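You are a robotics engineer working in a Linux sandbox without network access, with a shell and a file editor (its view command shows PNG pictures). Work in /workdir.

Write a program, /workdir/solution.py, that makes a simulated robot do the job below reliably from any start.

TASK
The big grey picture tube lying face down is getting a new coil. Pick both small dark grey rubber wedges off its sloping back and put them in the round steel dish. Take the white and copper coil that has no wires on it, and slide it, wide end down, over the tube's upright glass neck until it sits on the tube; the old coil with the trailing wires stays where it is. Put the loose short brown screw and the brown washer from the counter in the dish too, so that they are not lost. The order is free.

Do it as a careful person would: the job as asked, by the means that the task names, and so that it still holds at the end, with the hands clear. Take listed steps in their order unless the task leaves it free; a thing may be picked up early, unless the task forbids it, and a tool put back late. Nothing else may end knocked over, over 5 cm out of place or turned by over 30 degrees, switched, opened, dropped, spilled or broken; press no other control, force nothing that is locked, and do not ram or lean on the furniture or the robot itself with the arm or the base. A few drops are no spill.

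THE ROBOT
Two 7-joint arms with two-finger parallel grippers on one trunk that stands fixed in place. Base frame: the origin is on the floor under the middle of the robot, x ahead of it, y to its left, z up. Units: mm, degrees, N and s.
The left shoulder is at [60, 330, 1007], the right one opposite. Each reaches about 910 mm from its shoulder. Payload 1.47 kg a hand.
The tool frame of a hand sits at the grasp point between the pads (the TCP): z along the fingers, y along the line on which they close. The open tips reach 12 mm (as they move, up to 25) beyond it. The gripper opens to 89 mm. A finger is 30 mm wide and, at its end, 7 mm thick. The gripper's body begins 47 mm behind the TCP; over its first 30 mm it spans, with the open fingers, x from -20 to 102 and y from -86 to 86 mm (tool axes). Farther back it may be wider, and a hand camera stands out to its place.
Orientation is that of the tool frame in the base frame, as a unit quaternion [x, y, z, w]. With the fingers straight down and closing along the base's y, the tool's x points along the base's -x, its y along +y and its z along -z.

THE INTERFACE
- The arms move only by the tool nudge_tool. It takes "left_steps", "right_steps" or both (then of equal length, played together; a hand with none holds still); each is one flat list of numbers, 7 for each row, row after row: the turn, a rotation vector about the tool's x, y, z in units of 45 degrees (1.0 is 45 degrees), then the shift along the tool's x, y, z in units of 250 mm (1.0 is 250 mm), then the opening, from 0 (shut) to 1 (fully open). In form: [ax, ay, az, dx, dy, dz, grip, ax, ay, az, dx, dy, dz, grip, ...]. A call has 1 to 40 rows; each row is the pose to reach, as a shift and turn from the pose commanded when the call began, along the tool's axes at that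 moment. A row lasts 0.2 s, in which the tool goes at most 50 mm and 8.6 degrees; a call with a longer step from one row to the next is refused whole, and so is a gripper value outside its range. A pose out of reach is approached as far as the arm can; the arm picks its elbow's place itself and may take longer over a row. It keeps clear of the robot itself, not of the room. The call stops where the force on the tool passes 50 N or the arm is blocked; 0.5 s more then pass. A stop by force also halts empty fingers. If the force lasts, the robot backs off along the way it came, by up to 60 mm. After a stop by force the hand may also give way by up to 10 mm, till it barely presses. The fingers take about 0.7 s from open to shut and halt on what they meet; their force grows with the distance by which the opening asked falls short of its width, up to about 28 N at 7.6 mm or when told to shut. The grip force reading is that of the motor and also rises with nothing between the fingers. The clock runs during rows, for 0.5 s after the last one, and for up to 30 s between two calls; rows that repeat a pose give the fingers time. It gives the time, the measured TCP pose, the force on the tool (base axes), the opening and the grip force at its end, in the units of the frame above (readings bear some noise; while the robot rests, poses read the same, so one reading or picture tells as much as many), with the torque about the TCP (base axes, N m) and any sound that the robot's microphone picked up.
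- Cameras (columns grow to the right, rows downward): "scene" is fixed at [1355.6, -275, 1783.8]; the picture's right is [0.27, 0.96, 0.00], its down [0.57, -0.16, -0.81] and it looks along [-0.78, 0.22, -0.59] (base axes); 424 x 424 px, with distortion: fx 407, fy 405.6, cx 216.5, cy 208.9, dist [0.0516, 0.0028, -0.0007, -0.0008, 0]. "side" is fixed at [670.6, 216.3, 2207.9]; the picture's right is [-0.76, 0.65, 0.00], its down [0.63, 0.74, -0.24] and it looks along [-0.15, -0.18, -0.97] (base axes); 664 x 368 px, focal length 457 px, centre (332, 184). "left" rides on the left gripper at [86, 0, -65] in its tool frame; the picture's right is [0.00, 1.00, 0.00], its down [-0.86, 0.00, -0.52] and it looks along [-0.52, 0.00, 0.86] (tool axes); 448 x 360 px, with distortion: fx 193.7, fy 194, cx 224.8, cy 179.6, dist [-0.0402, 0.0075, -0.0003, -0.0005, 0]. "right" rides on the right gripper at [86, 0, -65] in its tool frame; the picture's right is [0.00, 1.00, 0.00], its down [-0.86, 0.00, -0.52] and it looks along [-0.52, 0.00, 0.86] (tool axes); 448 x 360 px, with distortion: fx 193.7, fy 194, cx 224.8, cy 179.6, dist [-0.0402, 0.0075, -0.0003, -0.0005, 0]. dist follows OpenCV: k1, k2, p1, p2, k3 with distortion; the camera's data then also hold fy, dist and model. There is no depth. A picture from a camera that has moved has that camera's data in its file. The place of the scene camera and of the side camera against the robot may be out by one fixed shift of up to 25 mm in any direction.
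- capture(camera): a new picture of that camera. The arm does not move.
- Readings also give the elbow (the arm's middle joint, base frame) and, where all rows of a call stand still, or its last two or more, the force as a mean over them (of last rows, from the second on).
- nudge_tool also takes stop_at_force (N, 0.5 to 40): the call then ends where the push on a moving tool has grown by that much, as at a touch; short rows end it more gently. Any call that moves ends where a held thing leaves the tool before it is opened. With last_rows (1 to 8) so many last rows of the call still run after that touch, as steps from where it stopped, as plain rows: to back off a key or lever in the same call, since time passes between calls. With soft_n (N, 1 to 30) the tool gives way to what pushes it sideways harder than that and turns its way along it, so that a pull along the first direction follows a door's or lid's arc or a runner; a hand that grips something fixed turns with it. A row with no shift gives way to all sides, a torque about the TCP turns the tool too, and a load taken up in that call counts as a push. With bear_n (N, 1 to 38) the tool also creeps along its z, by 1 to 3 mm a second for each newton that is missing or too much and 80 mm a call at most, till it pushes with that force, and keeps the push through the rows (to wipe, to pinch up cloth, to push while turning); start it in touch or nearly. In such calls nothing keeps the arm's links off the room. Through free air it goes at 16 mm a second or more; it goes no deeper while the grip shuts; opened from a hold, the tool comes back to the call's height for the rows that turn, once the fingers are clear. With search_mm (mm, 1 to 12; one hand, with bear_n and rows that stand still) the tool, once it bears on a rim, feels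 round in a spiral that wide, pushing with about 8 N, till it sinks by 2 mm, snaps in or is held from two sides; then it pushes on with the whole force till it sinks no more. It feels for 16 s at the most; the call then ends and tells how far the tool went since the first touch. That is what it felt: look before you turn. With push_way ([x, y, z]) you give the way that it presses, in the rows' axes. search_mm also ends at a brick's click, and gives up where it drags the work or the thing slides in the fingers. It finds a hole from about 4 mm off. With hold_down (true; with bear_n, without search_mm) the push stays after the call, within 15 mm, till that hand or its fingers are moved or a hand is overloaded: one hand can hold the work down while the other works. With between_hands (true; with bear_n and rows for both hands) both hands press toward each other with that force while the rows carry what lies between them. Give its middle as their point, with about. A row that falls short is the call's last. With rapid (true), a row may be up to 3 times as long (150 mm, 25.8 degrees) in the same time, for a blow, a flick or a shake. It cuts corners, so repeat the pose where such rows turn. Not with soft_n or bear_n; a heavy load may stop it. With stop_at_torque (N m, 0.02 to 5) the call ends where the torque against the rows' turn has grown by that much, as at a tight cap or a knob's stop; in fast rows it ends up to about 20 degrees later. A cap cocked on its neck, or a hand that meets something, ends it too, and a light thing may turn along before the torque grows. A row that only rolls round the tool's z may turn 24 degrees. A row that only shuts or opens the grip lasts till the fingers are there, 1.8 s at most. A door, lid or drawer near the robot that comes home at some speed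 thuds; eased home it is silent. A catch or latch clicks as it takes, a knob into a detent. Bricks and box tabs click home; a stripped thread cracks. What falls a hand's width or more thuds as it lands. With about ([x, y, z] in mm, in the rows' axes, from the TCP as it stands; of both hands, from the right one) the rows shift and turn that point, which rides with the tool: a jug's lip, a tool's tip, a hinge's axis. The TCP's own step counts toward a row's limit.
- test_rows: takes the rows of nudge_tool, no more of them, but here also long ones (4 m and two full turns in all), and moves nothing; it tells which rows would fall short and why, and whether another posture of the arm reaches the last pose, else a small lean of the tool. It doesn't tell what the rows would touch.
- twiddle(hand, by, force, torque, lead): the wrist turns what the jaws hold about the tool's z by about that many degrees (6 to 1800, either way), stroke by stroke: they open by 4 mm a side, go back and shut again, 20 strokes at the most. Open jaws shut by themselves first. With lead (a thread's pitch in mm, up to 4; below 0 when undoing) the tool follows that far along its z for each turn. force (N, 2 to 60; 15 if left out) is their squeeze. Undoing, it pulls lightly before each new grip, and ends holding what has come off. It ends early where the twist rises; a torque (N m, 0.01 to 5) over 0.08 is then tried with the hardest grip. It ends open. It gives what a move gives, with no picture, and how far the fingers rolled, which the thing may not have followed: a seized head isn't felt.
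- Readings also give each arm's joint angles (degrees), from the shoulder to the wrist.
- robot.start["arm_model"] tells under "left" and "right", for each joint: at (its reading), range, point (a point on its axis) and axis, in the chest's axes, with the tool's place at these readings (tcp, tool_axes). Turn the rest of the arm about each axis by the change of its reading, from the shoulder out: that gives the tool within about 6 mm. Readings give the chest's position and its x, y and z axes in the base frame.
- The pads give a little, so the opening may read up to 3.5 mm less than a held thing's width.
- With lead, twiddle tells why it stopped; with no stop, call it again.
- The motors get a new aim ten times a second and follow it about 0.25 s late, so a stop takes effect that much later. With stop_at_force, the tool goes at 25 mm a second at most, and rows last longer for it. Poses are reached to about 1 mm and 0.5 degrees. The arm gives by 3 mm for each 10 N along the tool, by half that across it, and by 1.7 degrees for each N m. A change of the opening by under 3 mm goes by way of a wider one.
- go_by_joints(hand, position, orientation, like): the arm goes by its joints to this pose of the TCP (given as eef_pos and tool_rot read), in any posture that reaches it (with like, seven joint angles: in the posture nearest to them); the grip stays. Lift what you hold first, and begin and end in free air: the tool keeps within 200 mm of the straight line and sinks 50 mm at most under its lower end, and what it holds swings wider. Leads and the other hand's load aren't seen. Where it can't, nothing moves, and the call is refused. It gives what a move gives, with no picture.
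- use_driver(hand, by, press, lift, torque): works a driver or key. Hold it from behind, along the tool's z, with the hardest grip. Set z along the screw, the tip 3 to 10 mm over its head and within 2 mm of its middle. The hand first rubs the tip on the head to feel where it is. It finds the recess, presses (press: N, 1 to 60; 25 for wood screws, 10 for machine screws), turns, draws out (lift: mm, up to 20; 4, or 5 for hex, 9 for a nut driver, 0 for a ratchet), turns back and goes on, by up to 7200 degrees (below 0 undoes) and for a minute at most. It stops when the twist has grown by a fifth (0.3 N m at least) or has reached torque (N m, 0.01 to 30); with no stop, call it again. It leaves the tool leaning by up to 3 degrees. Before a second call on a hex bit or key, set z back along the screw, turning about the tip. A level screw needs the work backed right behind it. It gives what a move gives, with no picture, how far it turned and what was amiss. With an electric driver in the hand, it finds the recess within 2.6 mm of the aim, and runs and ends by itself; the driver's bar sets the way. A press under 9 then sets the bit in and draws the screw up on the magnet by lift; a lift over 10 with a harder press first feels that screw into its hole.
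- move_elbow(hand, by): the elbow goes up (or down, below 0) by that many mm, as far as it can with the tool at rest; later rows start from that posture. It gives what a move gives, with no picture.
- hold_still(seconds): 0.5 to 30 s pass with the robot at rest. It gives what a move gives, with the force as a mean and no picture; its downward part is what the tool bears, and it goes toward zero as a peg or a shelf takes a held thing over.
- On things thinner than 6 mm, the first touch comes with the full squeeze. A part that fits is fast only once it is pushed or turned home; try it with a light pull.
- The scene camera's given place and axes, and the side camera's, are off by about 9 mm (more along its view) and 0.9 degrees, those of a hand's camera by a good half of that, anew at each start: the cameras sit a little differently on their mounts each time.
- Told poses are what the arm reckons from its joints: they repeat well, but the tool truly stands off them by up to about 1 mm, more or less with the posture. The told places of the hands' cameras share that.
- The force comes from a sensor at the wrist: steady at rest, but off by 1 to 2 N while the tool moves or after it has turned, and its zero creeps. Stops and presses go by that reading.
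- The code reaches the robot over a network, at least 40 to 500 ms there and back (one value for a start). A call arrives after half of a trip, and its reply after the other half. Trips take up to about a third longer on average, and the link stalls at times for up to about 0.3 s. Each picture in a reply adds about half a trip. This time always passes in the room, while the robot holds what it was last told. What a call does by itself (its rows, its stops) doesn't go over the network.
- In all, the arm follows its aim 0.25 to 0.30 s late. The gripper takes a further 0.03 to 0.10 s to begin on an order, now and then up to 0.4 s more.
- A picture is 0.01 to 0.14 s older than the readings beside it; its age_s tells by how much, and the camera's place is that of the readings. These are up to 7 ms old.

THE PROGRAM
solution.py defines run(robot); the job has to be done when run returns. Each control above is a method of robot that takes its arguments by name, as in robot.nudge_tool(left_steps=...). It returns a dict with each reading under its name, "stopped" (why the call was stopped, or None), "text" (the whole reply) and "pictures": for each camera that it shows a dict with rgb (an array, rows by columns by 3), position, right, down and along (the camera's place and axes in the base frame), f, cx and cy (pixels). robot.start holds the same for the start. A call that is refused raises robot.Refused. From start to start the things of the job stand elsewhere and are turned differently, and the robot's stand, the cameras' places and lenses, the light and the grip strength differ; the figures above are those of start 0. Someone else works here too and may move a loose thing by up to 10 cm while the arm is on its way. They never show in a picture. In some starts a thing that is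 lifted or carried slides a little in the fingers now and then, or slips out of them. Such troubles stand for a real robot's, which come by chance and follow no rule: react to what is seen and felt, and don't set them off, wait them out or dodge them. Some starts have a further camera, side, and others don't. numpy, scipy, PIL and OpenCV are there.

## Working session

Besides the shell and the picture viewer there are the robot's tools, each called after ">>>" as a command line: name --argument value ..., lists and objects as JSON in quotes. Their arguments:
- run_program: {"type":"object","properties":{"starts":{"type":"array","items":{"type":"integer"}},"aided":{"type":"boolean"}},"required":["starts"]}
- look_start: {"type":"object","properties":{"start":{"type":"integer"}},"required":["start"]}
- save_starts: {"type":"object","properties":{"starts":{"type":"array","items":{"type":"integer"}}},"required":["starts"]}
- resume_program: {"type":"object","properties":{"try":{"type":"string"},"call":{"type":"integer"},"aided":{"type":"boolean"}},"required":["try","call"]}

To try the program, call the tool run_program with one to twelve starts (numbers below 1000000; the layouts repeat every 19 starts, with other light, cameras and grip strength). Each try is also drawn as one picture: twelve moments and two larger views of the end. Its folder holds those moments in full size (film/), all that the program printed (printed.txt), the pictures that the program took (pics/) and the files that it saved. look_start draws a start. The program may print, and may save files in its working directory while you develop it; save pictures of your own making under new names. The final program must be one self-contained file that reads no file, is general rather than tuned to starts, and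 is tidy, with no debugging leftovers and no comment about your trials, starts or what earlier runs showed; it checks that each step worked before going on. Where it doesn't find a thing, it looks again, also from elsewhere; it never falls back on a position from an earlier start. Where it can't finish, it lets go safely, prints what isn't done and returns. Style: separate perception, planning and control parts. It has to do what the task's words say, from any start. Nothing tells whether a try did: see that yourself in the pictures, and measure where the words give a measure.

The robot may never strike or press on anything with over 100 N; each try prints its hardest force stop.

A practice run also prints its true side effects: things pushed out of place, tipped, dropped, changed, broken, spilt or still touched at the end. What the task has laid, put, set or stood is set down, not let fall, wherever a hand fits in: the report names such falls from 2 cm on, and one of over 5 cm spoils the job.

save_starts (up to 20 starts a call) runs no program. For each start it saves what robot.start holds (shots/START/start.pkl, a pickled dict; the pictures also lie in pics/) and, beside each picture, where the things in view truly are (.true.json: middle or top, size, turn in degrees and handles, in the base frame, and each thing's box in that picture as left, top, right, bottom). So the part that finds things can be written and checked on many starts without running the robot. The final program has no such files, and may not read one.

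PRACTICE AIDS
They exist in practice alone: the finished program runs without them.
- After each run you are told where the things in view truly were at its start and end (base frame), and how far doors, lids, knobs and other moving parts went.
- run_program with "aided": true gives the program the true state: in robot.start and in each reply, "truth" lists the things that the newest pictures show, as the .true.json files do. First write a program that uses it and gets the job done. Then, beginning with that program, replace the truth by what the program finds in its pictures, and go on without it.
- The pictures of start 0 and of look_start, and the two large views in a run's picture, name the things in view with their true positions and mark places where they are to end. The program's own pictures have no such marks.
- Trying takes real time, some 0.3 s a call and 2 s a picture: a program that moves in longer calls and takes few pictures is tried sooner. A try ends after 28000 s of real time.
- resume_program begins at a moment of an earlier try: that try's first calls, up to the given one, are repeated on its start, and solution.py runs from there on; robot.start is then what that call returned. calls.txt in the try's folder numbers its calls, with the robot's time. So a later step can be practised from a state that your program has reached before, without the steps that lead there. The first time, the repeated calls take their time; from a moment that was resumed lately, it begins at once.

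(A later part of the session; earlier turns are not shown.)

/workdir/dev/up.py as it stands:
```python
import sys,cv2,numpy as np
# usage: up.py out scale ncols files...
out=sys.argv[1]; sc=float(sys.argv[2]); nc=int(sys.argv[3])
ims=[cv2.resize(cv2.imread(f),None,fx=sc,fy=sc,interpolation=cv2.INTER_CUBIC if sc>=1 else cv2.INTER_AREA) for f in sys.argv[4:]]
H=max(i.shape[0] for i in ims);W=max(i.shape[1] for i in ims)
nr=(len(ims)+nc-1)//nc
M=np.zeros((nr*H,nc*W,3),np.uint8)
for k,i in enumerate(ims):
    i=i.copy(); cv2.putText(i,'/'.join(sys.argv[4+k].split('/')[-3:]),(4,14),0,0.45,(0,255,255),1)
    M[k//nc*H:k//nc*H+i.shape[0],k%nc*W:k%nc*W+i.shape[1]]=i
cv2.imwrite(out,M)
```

View /workdir/pics/a.png

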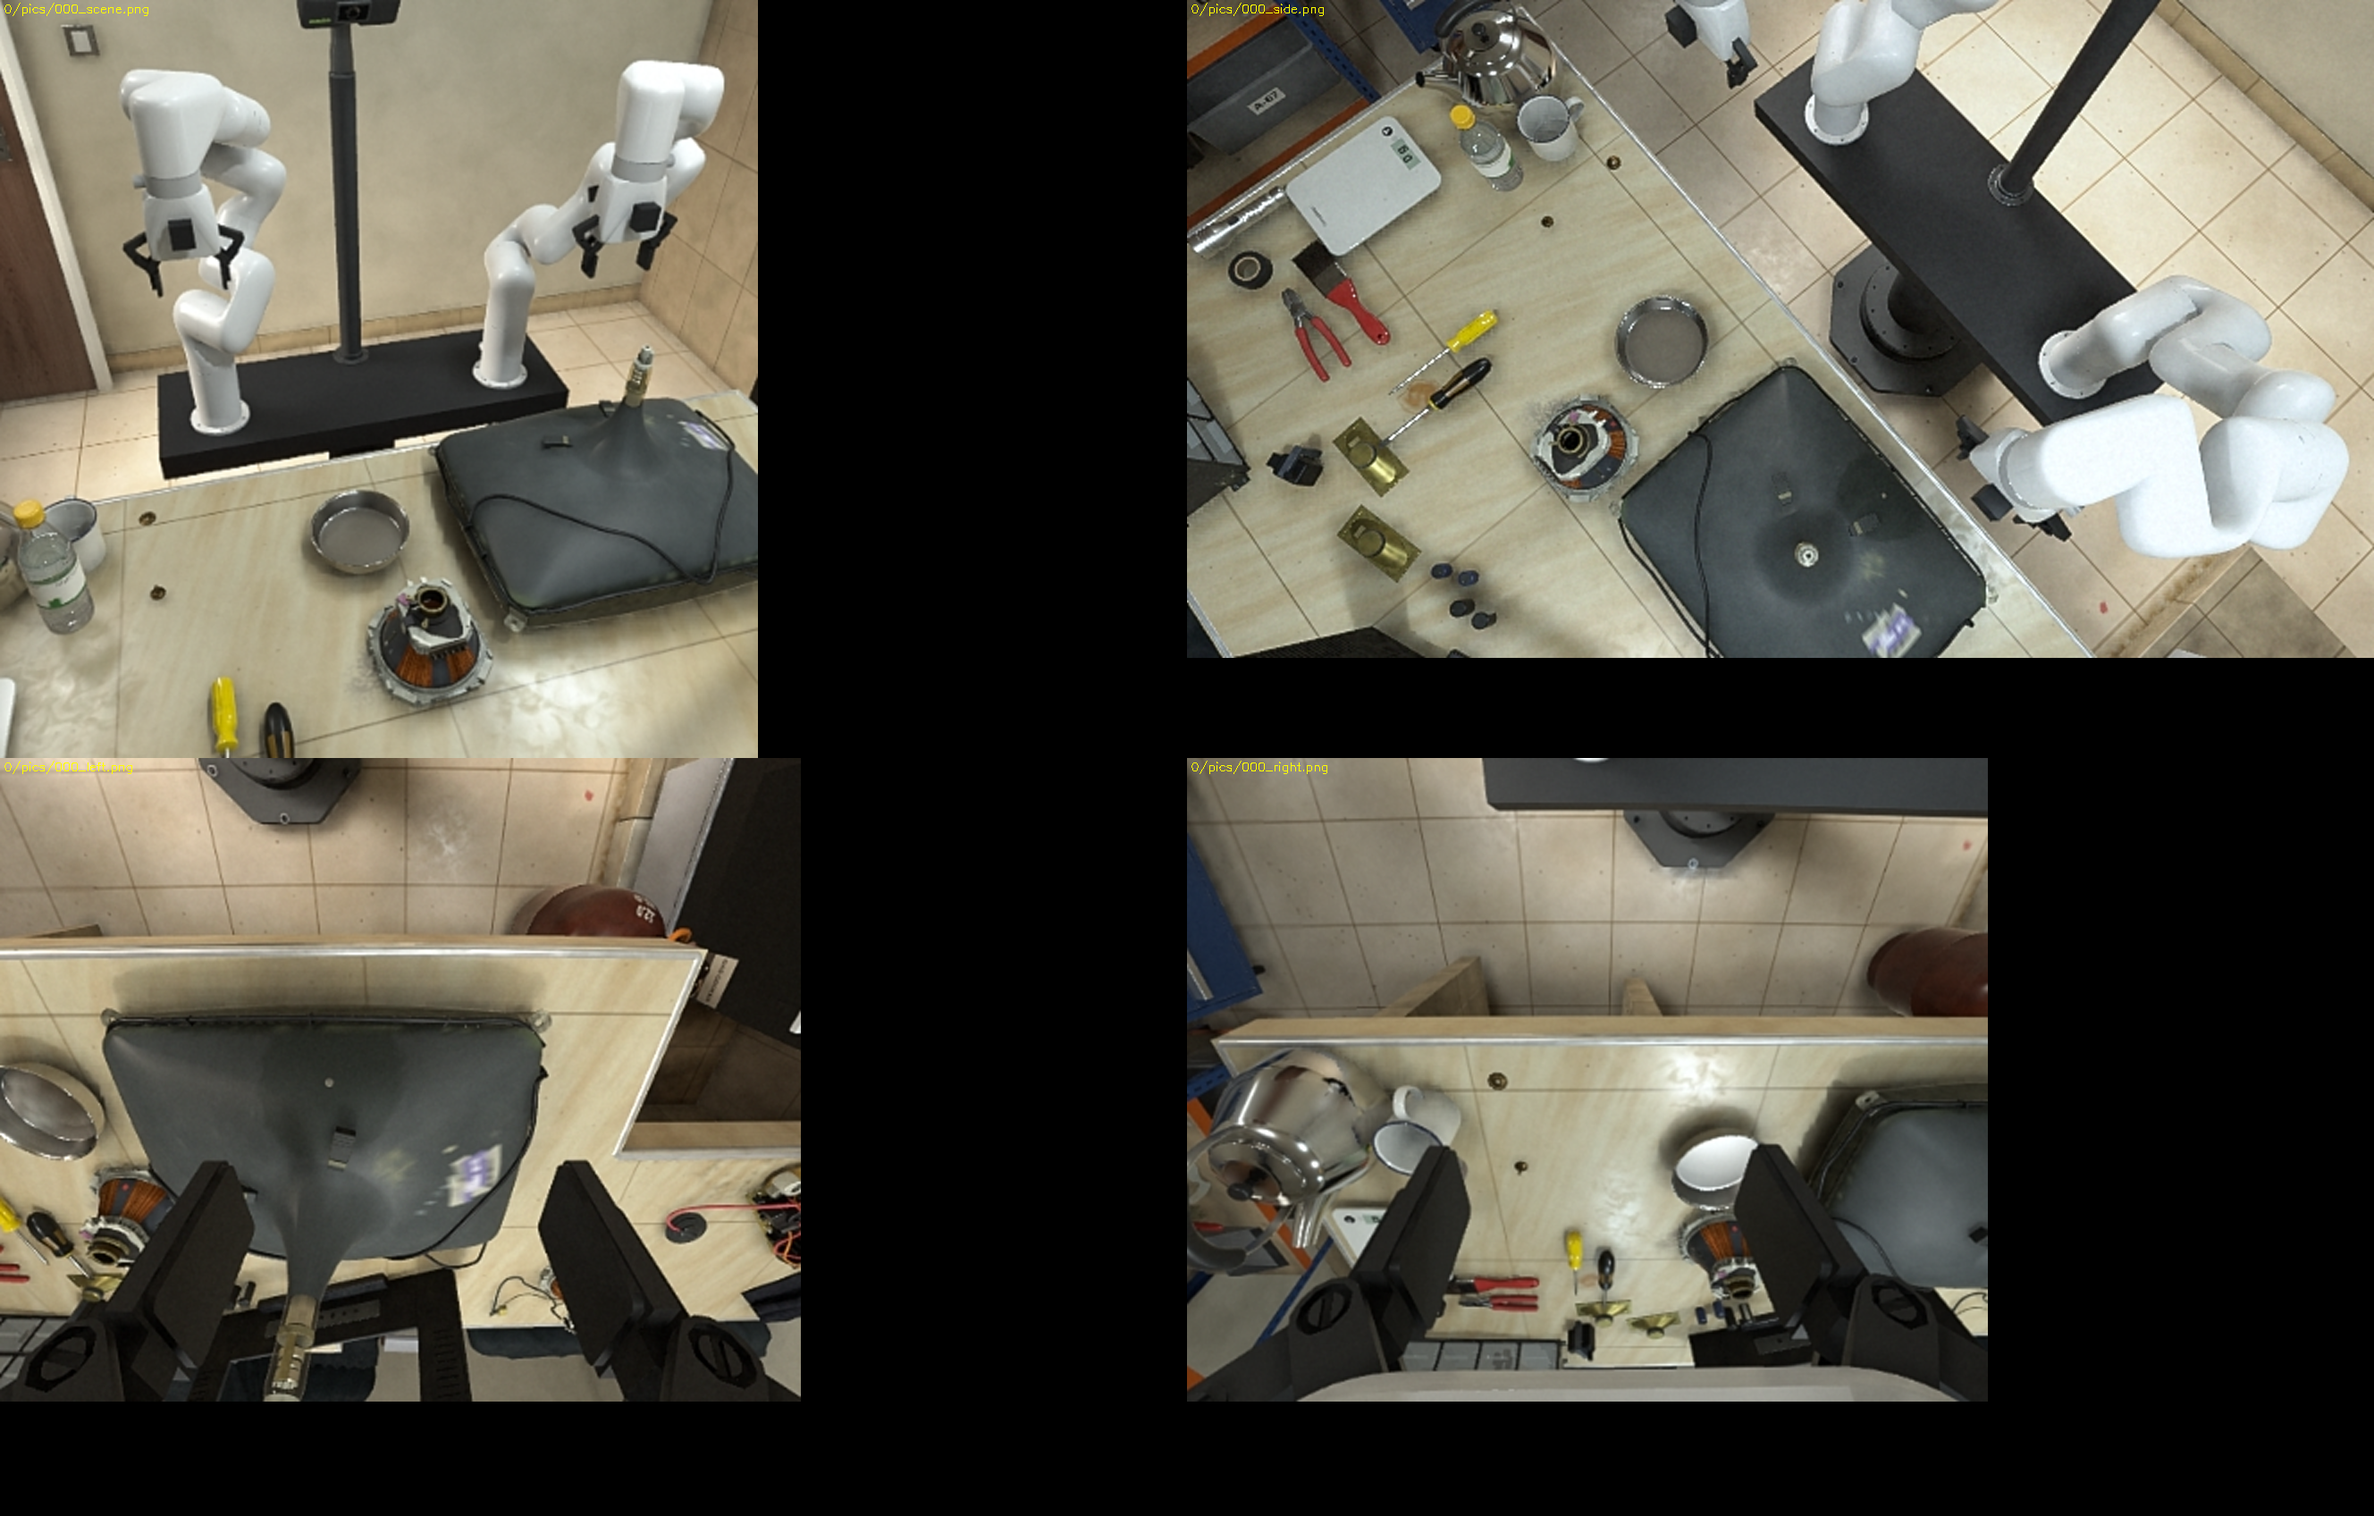

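View /workdir/pics/b.png

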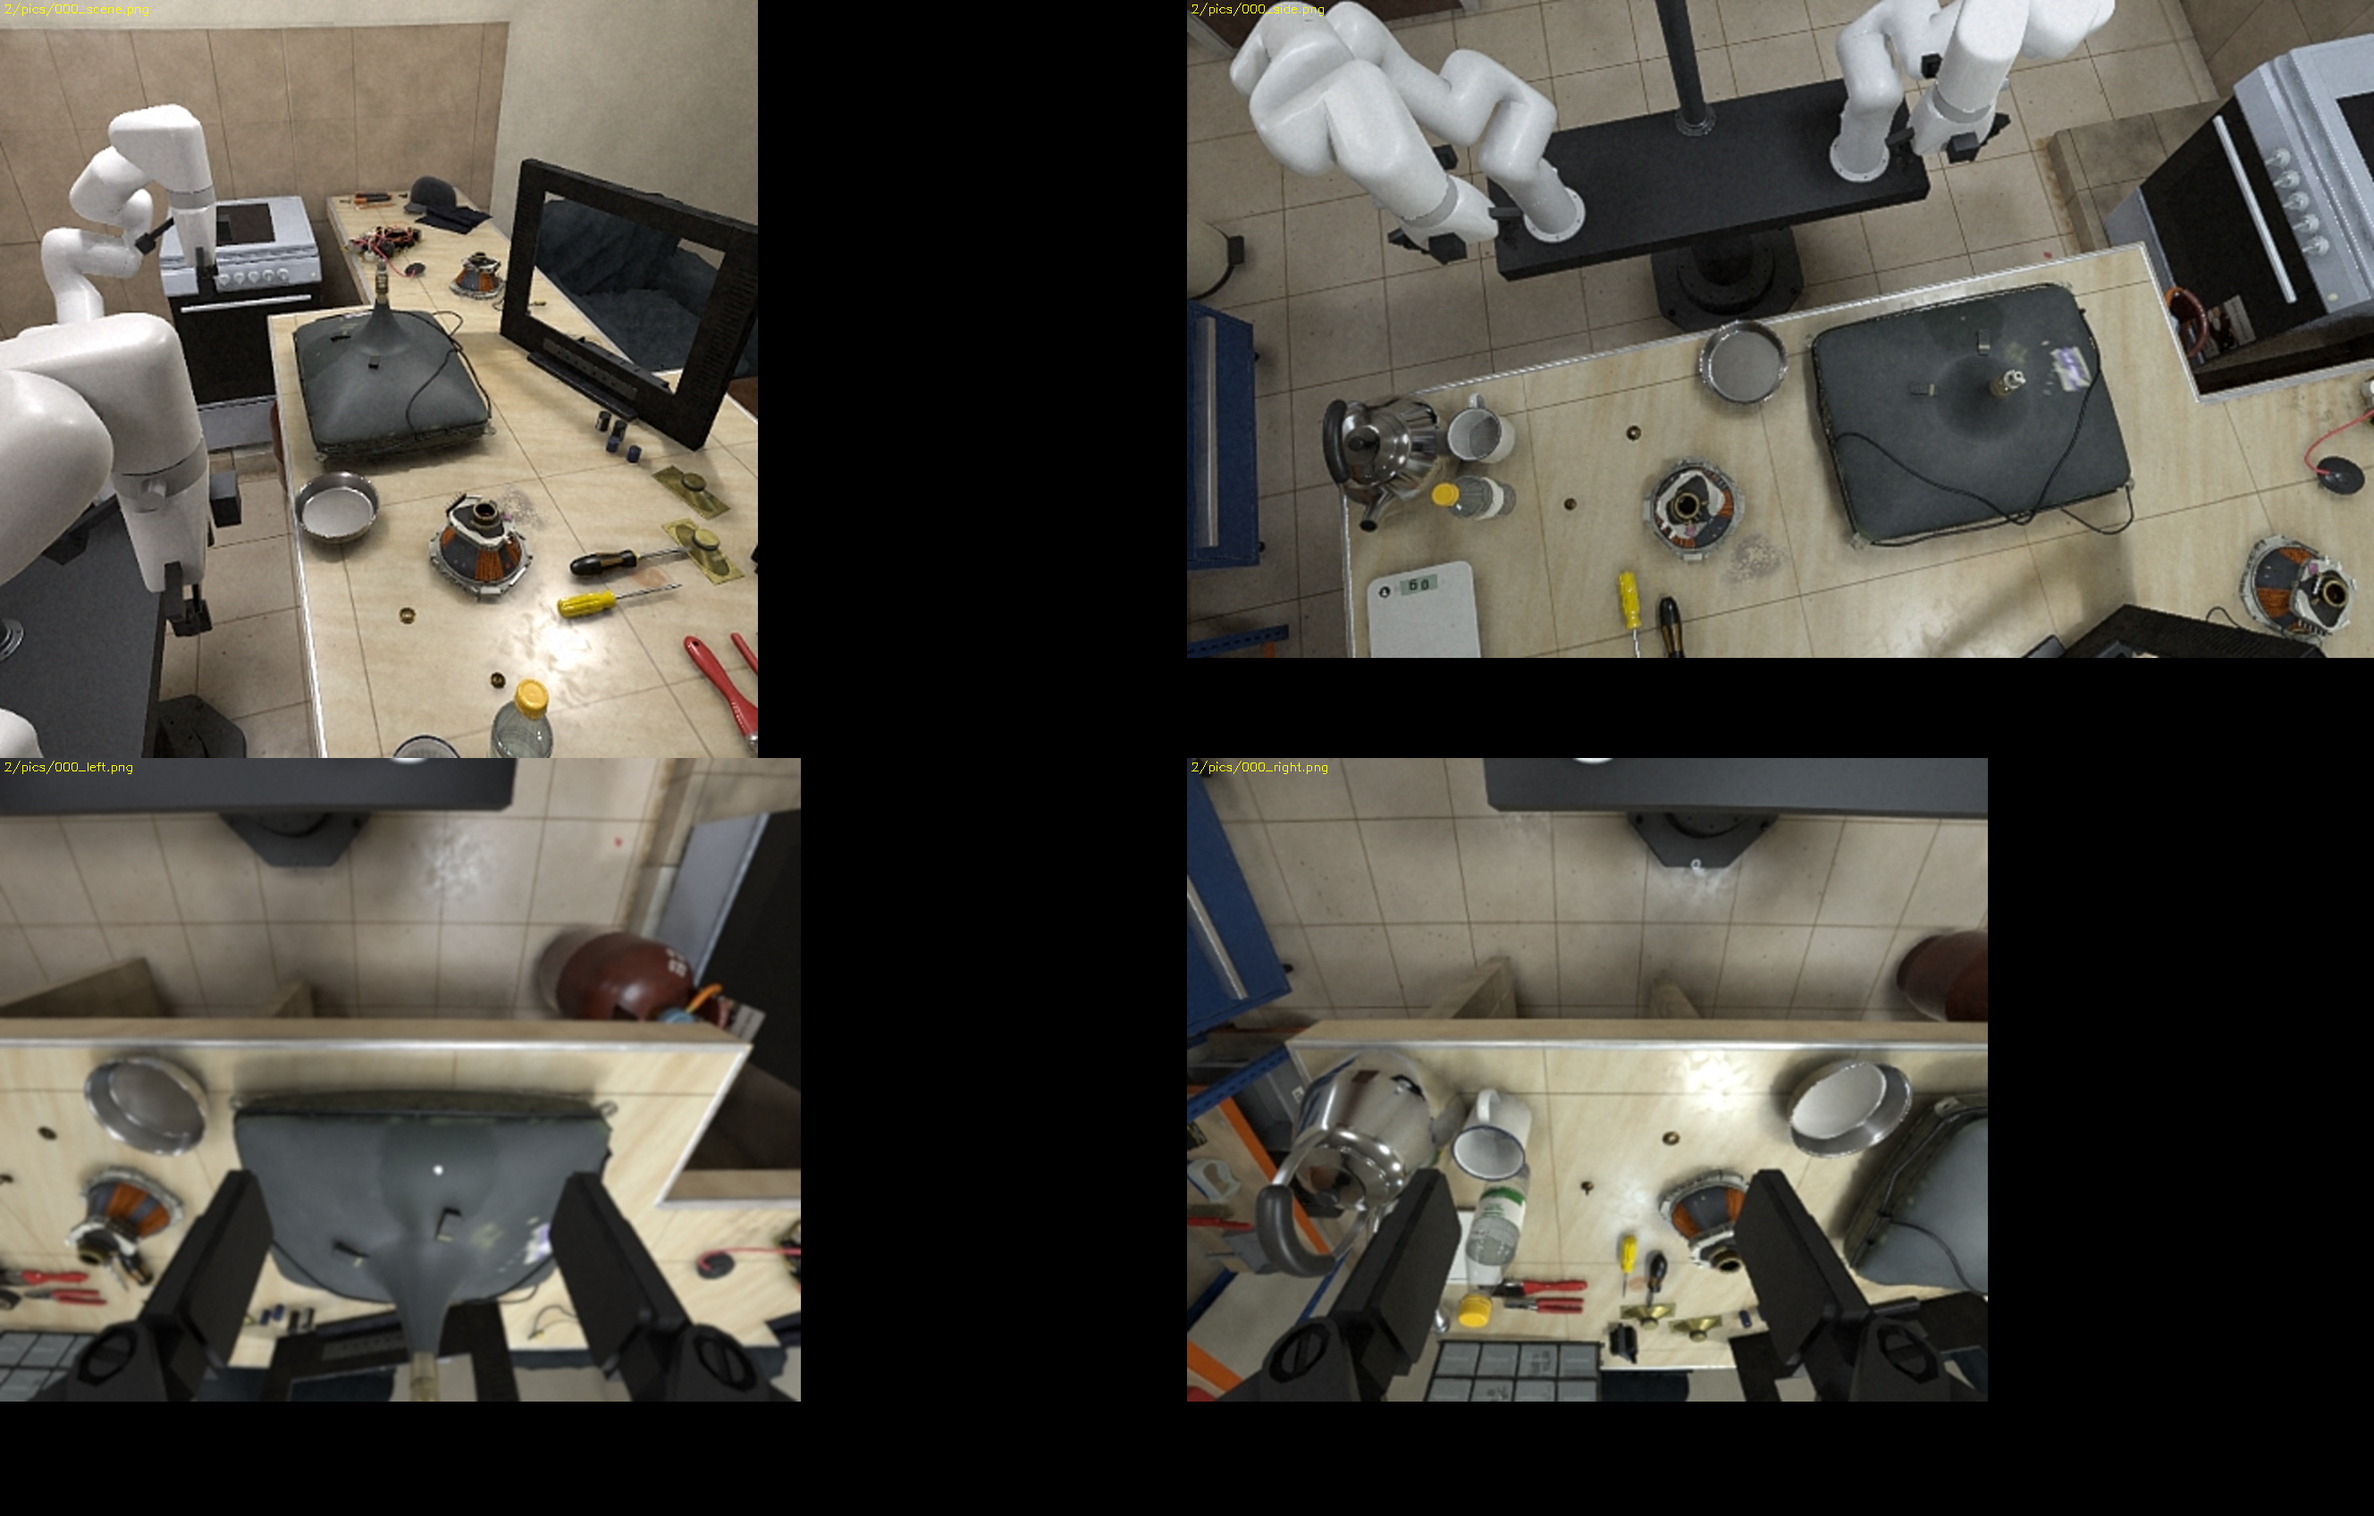

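```bash
cd /workdir; cat > dev/base.py <<'E'
import numpy as np, cv2, pickle, time, os
from scipy.spatial.transform import Rotation as Rot

def unit(v):
    v=np.asarray(v,float); return v/np.linalg.norm(v)
def rv(v): return Rot.from_rotvec(v).as_matrix()
def tool_R(az,tilt,roll=0.0):
    """fingers lean by tilt from straight down toward azimuth az; roll 0: camera on the far/upper side"""
    a,t=np.radians(az),np.radians(tilt)
    h=np.array([np.cos(a),np.sin(a),0]); up=np.array([0,0,1.])
    z=np.sin(t)*h-np.cos(t)*up
    x=np.cos(t)*h+np.sin(t)*up
    R=np.column_stack([x,np.cross(z,x),z])
    return R@rv([0,0,np.radians(roll)])
CAM_P=np.array([86,0,-65.]); CAM_A=np.array([-0.5165,0,0.8563])
def look_pose(target,dist,az,tilt,roll=0):
    R=tool_R(az,tilt,roll)
    c=np.asarray(target,float)-dist*(R@CAM_A)
    return c-R@CAM_P,R

class Kin:
    def __init__(s,m,chest):
        s.at=np.radians(m['at']); s.rng=np.radians(m['range']); s.pt=np.array(m['point'])+chest
        s.ax=np.array([unit(a) for a in m['axis']]); s.tcp=np.array(m['tcp'])+chest
        s.R0=Rot.from_matrix(np.array(m['tool_axes']).T).as_matrix()
    def fk(s,q):
        R=np.eye(3);t=np.zeros(3);P=[];A=[]
        for i in range(7):
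            P.append(R@s.pt[i]+t);A.append(R@s.ax[i])
            Ri=cv2.Rodrigues(s.ax[i]*(q[i]-s.at[i]))[0]
            t=t+R@(s.pt[i]-Ri@s.pt[i]);R=R@Ri
        return R@s.tcp+t,R@s.R0,np.array(P),np.array(A)
    def ik(s,p,R,q,it=60):
        q=np.array(q,float)
        for _ in range(it):
            pp,RR,P,A=s.fk(q)
            e=np.r_[(p-pp)/300,Rot.from_matrix(R@RR.T).as_rotvec()]
            if np.abs(e).max()<1e-4: break
            J=np.vstack([np.cross(A,pp-P).T/300,A.T])
            dq=J.T@np.linalg.solve(J@J.T+1e-3*np.eye(6),e)
            q=np.clip(q+dq*min(1,0.3/np.abs(dq).max()),s.rng[:,0]+0.05,s.rng[:,1]-0.05)
        return q,np.abs(e).max()

class Hand:
    def __init__(s,bot,name):
        s.bot=bot;s.name=name;s.grip=1.0
        s.p,s.R=s.pose()
        s.grip=float(np.clip(bot.last[name+'_opening']/89,0,1))
    def pose(s):
        r=s.bot.last
        return np.array(r[s.name+'_eef_pos'],float),Rot.from_quat(r[s.name+'_tool_rot']).as_matrix()
    def rd(s,k): return np.array(s.bot.last[s.name+'_'+k])
    def rows(s,poses,grips):
        out=[]
        for (p,R),g in zip(poses,grips):
            out+=list(Rot.from_matrix(s.R.T@R).as_rotvec()/(np.pi/4))+list(s.R.T@(p-s.p)/250)+[float(g)]
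        return [float(x) for x in out]
    def move(s,p,R=None,grip=None,step=35,ang=7,hold=0,**kw):
        p=np.asarray(p,float); R=s.R if R is None else R
        if grip is not None: s.grip=grip
        w=Rot.from_matrix(s.R.T@R).as_rotvec()
        n=max(1,int(np.ceil(max(np.linalg.norm(p-s.p)/step,np.degrees(np.linalg.norm(w))/ang))))
        poses=[(s.p+(p-s.p)*k/n,s.R@rv(w*k/n)) for k in range(1,n+1)]+[(p,R)]*hold
        for i in range(0,len(poses),40):
            ch=poses[i:i+40]
            r=s.bot.call('nudge_tool',**{s.name+'_steps':s.rows(ch,[s.grip]*len(ch))},**kw)
            if r['stopped']:
                s.p,s.R=s.pose();break
            s.p,s.R=ch[-1]
        pm,Rm=s.pose()
        print(s.name,'move',np.round(p,1),'err',np.round(pm-p,1),round(np.degrees(Rot.from_matrix(Rm.T@R).magnitude()),2),'F',s.rd('force'),'M',s.rd('moment'),'open',s.rd('opening'),s.rd('grasp_force'),'q',s.rd('joint angles'),'el',s.rd('elbow'),r['stopped'],'t',r['t'])
        if np.linalg.norm(pm-s.p)>8: s.p,s.R=pm,Rm
        return r
    def go(s,p,R,like=None):
        kw={} if like is None else {'like':[float(x) for x in like]}
        r=s.bot.call('go_by_joints',hand=s.name,position=[float(x) for x in p],orientation=[float(x) for x in Rot.from_matrix(R).as_quat()],**kw)
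        pm,Rm=s.pose()
        s.p,s.R=np.array(p,float),R
        print(s.name,'go',np.round(p,1),'err',np.round(pm-p,1),'q',s.rd('joint angles'),'el',s.rd('elbow'),r['stopped'],'t',r['t'])
        return r

class Bot:
    def __init__(s,robot):
        s.robot=robot;s.last=dict(robot.start);s.n=0
        s.L=Hand(s,'left');s.Rt=Hand(s,'right')
        s.verbose=False
    def call(s,name,**kw):
        t=time.time()
        r=getattr(s.robot,name)(**kw)
        s.last.update({k:v for k,v in r.items() if k!='pictures'})
        if s.verbose: print('>>',name,round(time.time()-t,2),list(r.get('pictures',{})),list(r),r['text'])
        return r
    def snap(s,cam,tag=''):
        r=s.call('capture',camera=cam)
        pic=r['pictures'][cam]
        pickle.dump({'pic':pic,'rd':{k:v for k,v in s.last.items() if k not in('pictures','text')}},open(f'snap{s.n:02d}_{cam}_{tag}.pkl','wb'))
        s.n+=1
        return pic
def truth(robot,name):
    T=robot.start['truth']
    return [t for t in T if t['name']==name]
E
cat > dev/e1.py <<'E'
def run(robot):
    print(os.getcwd(), list(robot.start), robot.start['truth'])
    b=Bot(robot); b.verbose=True
    R=b.Rt;L=b.L
    R.move(R.p+[0,0,50])
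    b.snap('right','a')
    b.verbose=False
    R.move([450,-300,1250],tool_R(0,20,90))
    R.move([450,-300,1250],tool_R(0,31,0))
    b.snap('right','survey')
    yoke=np.array([817,-90,990.])
    for d,az,t in [(260,17,45),(180,17,60),(200,17,90),(170,17,100)]:
        R.move(*look_pose(yoke,d,az,t))
        b.snap('right','yoke')
    R.move([560,-300,1200],tool_R(0,31,0))
    for tgt,d,az,t in [([636,-439,905],170,30,25),([636,-439,905],150,0,-5),([483,-455,901],170,30,25)]:
        pass
    L.move([380,330,1330],tool_R(0,20,-90))
    L.move([400,330,1330],tool_R(0,31,0))
    b.snap('left','survey')
    L.move(*look_pose([660,250,1180],230,-8,80))
    b.snap('left','neck')
    L.move(*look_pose([660,250,1180],230,-8,110))
    b.snap('left','neck')
    b.snap('scene','x')
E
cat dev/base.py dev/e1.py > solution.py
```

```text
(no output)
```

>>> run_program --starts '[0]' --aided true

```text
start 0: the program ran to its end; ended at 25 s after 22 calls; force stops 0; side effects: none; picture: runs/002_start0/film.png
truly, at the start (base frame, mm): rubber wedge middle [573.0, 277.0, 1050.0], turned 163.0 degrees; steel parts dish middle [619.0, -139.0, 921.0], turned -92.0 degrees; rubber wedge middle [626.0, 166.0, 1052.0], turned -112.0 degrees; spare yoke middle [817.0, -90.0, 955.0], turned -86.0 degrees; picture tube middle [687.0, 246.0, 1066.0], turned -90.0 degrees; tube screw middle [636.0, -439.0, 911.0], turned -169.0 degrees; tube washer middle [483.0, -455.0, 901.0], turned -43.0 degrees; degaussing lead middle [725.0, 283.0, 1006.0]; lid middle [640.0, -555.0, 1110.0], turned -90.0 degrees; enamel mug middle [520.0, -555.0, 940.0], turned -180.0 degrees
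truly, at the end (base frame, mm): rubber wedge middle [573.0, 277.0, 1050.0], turned 163.0 degrees; steel parts dish middle [619.0, -139.0, 921.0], turned -92.0 degrees; rubber wedge middle [626.0, 166.0, 1052.0], turned -112.0 degrees; spare yoke middle [817.0, -90.0, 955.0], turned -86.0 degrees; picture tube middle [687.0, 246.0, 1066.0], turned -90.0 degrees; tube screw middle [636.0, -439.0, 911.0], turned -169.0 degrees; tube washer middle [483.0, -455.0, 901.0], turned -43.0 degrees; flat screwdriver middle [958.0, -300.0, 913.0], turned 0.0 degrees; cross-head screwdriver middle [903.0, -360.0, 913.0], turned 0.0 degrees; medium spare capacitor middle [1070.0, -45.0, 915.0], turned 50.0 degrees; medium spare capacitor middle [1095.0, -80.0, 915.0], turned 120.0 degrees; degaussing lead middle [725.0, 283.0, 1006.0]; large spare capacitor middle [1085.0, 20.0, 920.0], turned -90.0 degrees; large spare capacitor middle [1100.0, -15.0, 920.0], turned -20.0 degrees; oval loudspeaker middle [1086.0, -300.0, 916.0], turned -85.0 degrees; water bottle middle [640.0, -555.0, 1006.0], turned -90.0 degrees
50. -300. 1250.] err [-0.1  0.7  0.2] 0.36 F [-1.3  0.4  0.4] M [-0.05 -0.16 -0.02] open 88.9 0.1 q [-27.7 -27.8  21.  100.2  11.9  85.9  83.7] el [ -14. -270. 1289.] None t 4.8
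right move [ 450. -300. 1250.] err [-0.5 -0.3 -0.6] 0.39 F [-0.6  0.1 -0.3] M [-0.02 -0.1  -0.02] open 88.9 0.0 q [ -4.6 -34.5   6.3 112.7   3.   70.8   1. ] el [ -62.1 -314.1 1277.9] None t 8.0
right move [ 743.1 -112.6 1135.6] err [ 0.2 -0.7  0.2] 0.24 F [-0.7  0.1 -0.8] M [ 0.01 -0.15 -0.03] open 88.9 0.0 q [  2.6  18.2  17.6  87.4 -10.7  30.5   7.1] el [ 198.2 -308.  1270. ] None t 11.9
right move [ 746.5 -111.5 1040.6] err [-0.1 -0.4 -0.3] 0.17 F [-0.8 -0.6 -1. ] M [ 0.08 -0.19  0.04] open 88.9 0.1 q [ 20.5  22.   -7.4 107.1 -24.6  -9.8  25. ] el [ 210.  -280.9 1259.1] None t 14.1
right move [ 715.4 -121.1 1007.3] err [ 0.3 -0.  13. ] 0.52 F [-1.  -1.4 -1.6] M [ 0.09 -0.22  0.15] open 88.9 0.0 q [ 43.   41.2 -32.5 116.3   0.4 -63.1  20.7] el [ 244.8 -196.  1198. ] stopped in row 5 (right hand): the arm was blocked (hand on something outside); the commanded pose is now the measured one t 16.4
right move [ 740.8 -113.3  977.8] err [-24.6  -8.4  44.3] 9.16 F [-1.3 -1.1 -2.1] M [ 0.1  -0.29  0.09] open 88.9 0.0 q [ 43.   41.3 -32.5 116.1   0.7 -63.4  20.6] el [ 244.8 -196.  1198. ] stopped in row 2 (right hand): the arm was blocked; the commanded pose is now the measured one t 17.6
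right move [ 560. -300. 1200.] err [ 156.9  176.7 -179.1] 61.95 F [-1.  -1.6 -2.3] M [ 0.09 -0.31  0.17] open 88.9 0.0 q [ 36.5  39.3 -24.  116.    0.8 -63.6  14.8] el [ 252. -215. 1203.] stopped in row 1 (right hand): the arm was blocked; the commanded pose is now the measured one t 18.9
left move [ 380.  330. 1330.] err [ 21.7  -0.2 -40.8] 36.96 F [-0.1 -0.5  0. ] M [ 0.06 -0.02  0.01] open 88.9 0.0 q [ 139.9  -61.4  -19.5   77.4  -77.4  155.8 -175.1] el [ 250.2  466.9 1191.1] None t 21.4
left move [ 400.  330. 1330.] err [  1.3   0.  -40.8] 126.47 F [ 0.5  0.1 -0.2] M [-0.03  0.06 -0.01] open 88.9 0.1 q [ 139.9  -61.3  -19.6   77.4  -77.3  155.9 -175. ] el [ 250.2  466.9 1191.1] None t 22.2
left move [ 537.   267.3 1235.2] err [-135.7   62.7   54. ] 139.32 F [ 0.6 -0.2  0.1] M [0.01 0.09 0.01] open 88.9 0.1 q [ 139.9  -61.3  -19.6   77.4  -77.3  155.8 -175. ] el [ 250.2  466.9 1191.1] None t 23.4
left move [ 526.1  268.8 1165.7] err [-124.8   61.2  123.5] 146.39 F [ 0.6 -0.1 -0.1] M [0.  0.1 0. ] open 88.9 0.2 q [ 139.9  -61.3  -19.6   77.4  -77.3  155.8 -175. ] el [ 250.2  466.9 1191.1] None t 24.4
```

```bash
cd /workdir; ls runs runs/002_start0 runs/002_start0/pics | head -120; cut -c1-420 runs/002_start0/printed.txt | head -40; cat runs/002_start0/calls.txt | cut -c1-150 | head
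```

```text
runs:
002_start0

runs/002_start0:
calls.txt
film
film.png
pics
printed.txt
snap00_right_a.pkl
snap01_right_survey.pkl
snap02_right_yoke.pkl
snap03_right_yoke.pkl
snap04_right_yoke.pkl
snap05_right_yoke.pkl
snap06_left_survey.pkl
snap07_left_neck.pkl
snap08_left_neck.pkl
snap09_scene_x.pkl
solution.py

runs/002_start0/pics:
000_left.json
000_left.png
000_right.json
000_right.png
000_scene.json
000_scene.png
000_side.json
000_side.png
002_right.json
002_right.png
006_right.json
006_right.png
008_right.json
008_right.png
011_right.json
011_right.png
013_right.json
013_right.png
015_right.json
015_right.png
020_left.json
020_left.png
022_left.json
022_left.png
024_left.json
024_left.png
025_scene.json
025_scene.png
/workdir/runs/002_start0 ['stopped', 'text', 't', 'left_eef_pos', 'left_tool_rot', 'left_force', 'left_moment', 'left_opening', 'left_grasp_force', 'left_joint angles', 'left_elbow', 'right_eef_pos', 'right_tool_rot', 'right_force', 'right_moment', 'right_opening', 'right_grasp_force', 'right_joint angles', 'right_elbow', 'chest position', 'chest axes', 'truth', 'pictures', 'arm_model'] [{'name': 'rubber wedge', 'cen
>> nudge_tool 1.8 [] ['stopped', 'text', 't', 'left_eef_pos', 'left_tool_rot', 'left_force', 'left_moment', 'left_opening', 'left_grasp_force', 'left_joint angles', 'left_elbow', 'right_eef_pos', 'right_tool_rot', 'right_force', 'right_moment', 'right_opening', 'right_grasp_force', 'right_joint angles', 'right_elbow', "right joints allow a turn about the tool's z of", 'chest position', 'chest axes', 'truth', 'picture
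left_eef_pos: [433.6, 330.0, 1229.1]
left_tool_rot: [0.001, 1.0, 0.001, 0.0]
left_force: [0.2, -0.3, -0.3]
left_moment: [0.05, 0.03, 0.0]
left_opening: 88.9
left_grasp_force: 0.1
left_joint angles: [102.3, -43.0, -51.2, 81.8, -38.8, 121.9, -143.0]
left_elbow: [138.0, 493.1, 1243.8]
right_eef_pos: [327.2, -330.1, 1279.0]
right_tool_rot: [0.0, 1.0, 0.001, 0.0]
right_force: [-0.3, -0.2, -0.1]
right_moment: [0.02, -0.05, -0.01]
right_opening: 88.9
right_grasp_force: 0.0
right_joint angles: [-52.7, -30.5, 26.5, 85.4, 15.5, 121.5, 158.7]
right_elbow: [13.0, -230.1, 1283.0]
right joints allow a turn about the tool's z of: [70.0, -360.0]
chest position: [-0.1, -0.2, 1006.9]
chest axes: [[1.0, 0.0, 0.0], [0.0, 1.0, 0.0], [0.0, 0.0, 1.0]]
right move [ 327.5 -330.5 1279. ] err [-0.3  0.4  0. ] 0.0 F [-0.3 -0.2 -0.1] M [ 0.02 -0.05 -0.01] open 88.9 0.0 q [-52.7 -30.5  26.5  85.4  15.5 121.5 158.7] el [  13.  -230.1 1283. ] None t 1.0
>> capture 1.32 ['right'] ['stopped', 'text', 'taken', 'truth', 'pictures'] taken
right move [ 450. -300. 1250.] err [-0.1  0.7  0.2] 0.36 F [-1.3  0.4  0.4] M [-0.05 -0.16 -0.02] open 88.9 0.1 q [-27.7 -27.8  21.  100.2  11.9  85.9  83.7] el [ -14. -270. 1289.] None t 4.8
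right move [ 450. -300. 1250.] err [-0.5 -0.3 -0.6] 0.39 F [-0.6  0.1 -0.3] M [-0.02 -0.1  -0.02] open 88.9 0.0 q [ -4.6 -34.5   6.3 112.7   3.   70.8   1. ] el [ -62.1 -314.1 1277.9] None t 8.0
right move [ 743.1 -112.6 1135.6] err [ 0.2 -0.7  0.2] 0.24 F [-0.7  0.1 -0.8] M [ 0.01 -0.15 -0.03] open 88.9 0.0 q [  2.6  18.2  17.6  87.4 -10.7  30.5   7.1] el [ 198.2 -308.  1270. ] None t 11.9
right move [ 746.5 -111.5 1040.6] err [-0.1 -0.4 -0.3] 0.17 F [-0.8 -0.6 -1. ] M [ 0.08 -0.19  0.04] open 88.9 0.1 q [ 20.5  22.   -7.4 107.1 -24.6  -9.8  25. ] el [ 210.  -280.9 1259.1] None t 14.1
right move [ 715.4 -121.1 1007.3] err [ 0.3 -0.  13. ] 0.52 F [-1.  -1.4 -1.6] M [ 0.09 -0.22  0.15] open 88.9 0.0 q [ 43.   41.2 -32.5 116.3   0.4 -63.1  20.7] el [ 244.8 -196.  1198. ] stopped in row 5 (right hand): the arm was blocked (hand on something outside); the commanded pose is now the measured one t 16.4
right move [ 740.8 -113.3  977.8] err [-24.6  -8.4  44.3] 9.16 F [-1.3 -1.1 -2.1] M [ 0.1  -0.29  0.09] open 88.9 0.0 q [ 43.   41.3 -32.5 116.1   0.7 -63.4  20.6] el [ 244.8 -196.  1198. ] stopped in row 2 (right hand): the arm was blocked; the commanded pose is now the measured one t 17.6
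right move [ 560. -300. 1200.] err [ 156.9  176.7 -179.1] 61.95 F [-1.  -1.6 -2.3] M [ 0.09 -0.31  0.17] open 88.9 0.0 q [ 36.5  39.3 -24.  116.    0.8 -63.6  14.8] el [ 252. -215. 1203.] stopped in row 1 (right hand): the arm was blocked; the commanded pose is now the measured one t 18.9
left move [ 380.  330. 1330.] err [ 21.7  -0.2 -40.8] 36.96 F [-0.1 -0.5  0. ] M [ 0.06 -0.02  0.01] open 88.9 0.0 q [ 139.9  -61.4  -19.5   77.4  -77.4  155.8 -175.1] el [ 250.2  466.9 1191.1] None t 21.4
left move [ 400.  330. 1330.] err [  1.3   0.  -40.8] 126.47 F [ 0.5  0.1 -0.2] M [-0.03  0.06 -0.01] open 88.9 0.1 q [ 139.9  -61.3  -19.6   77.4  -77.3  155.9 -175. ] el [ 250.2  466.9 1191.1] None t 22.2
left move [ 537.   267.3 1235.2] err [-135.7   62.7   54. ] 139.32 F [ 0.6 -0.2  0.1] M [0.01 0.09 0.01] open 88.9 0.1 q [ 139.9  -61.3  -19.6   77.4  -77.3  155.8 -175. ] el [ 250.2  466.9 1191.1] None t 23.4
left move [ 526.1  268.8 1165.7] err [-124.8   61.2  123.5] 146.39 F [ 0.6 -0.1 -0.1] M [0.  0.1 0. ] open 88.9 0.2 q [ 139.9  -61.3  -19.6   77.4  -77.3  155.8 -175. ] el [ 250.2  466.9 1191.1] None t 24.4
1 1.0 s nudge_tool
2 1.2 s capture
3 4.8 s nudge_tool
4 8.0 s nudge_tool
5 8.2 s capture
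6 11.9 s nudge_tool
7 12.0 s capture
8 14.1 s nudge_tool
9 14.3 s capture
10 16.4 s nudge_tool
```

View /workdir/runs/002_start0/film.png

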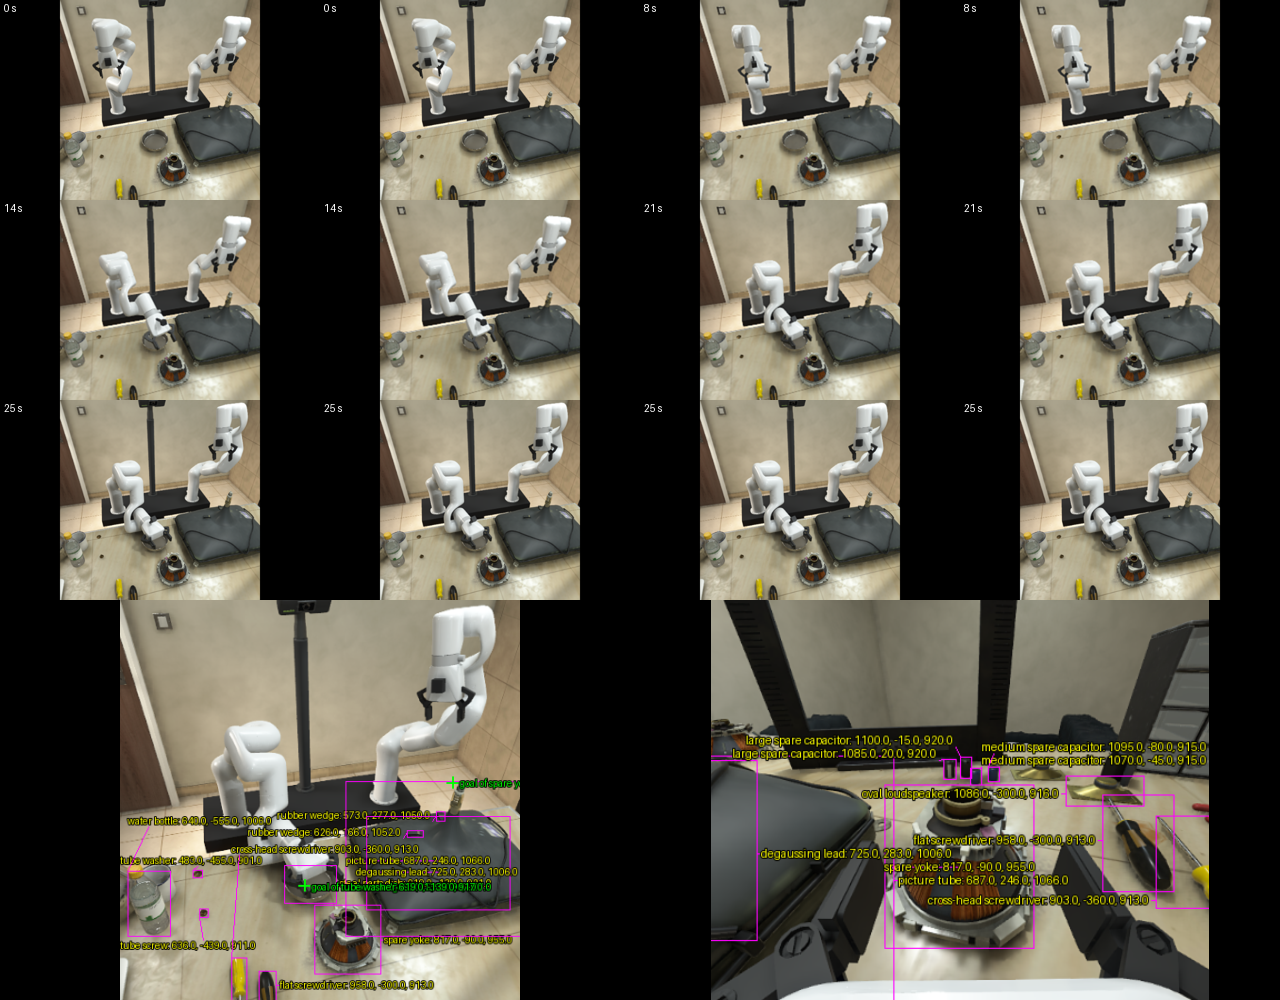

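```bash
cd /workdir; P=runs/002_start0/pics; python3 dev/up.py pics/a.png 1.8 2 $P/006_right.png $P/008_right.png $P/011_right.png $P/013_right.png
```

```text
(no output)
```

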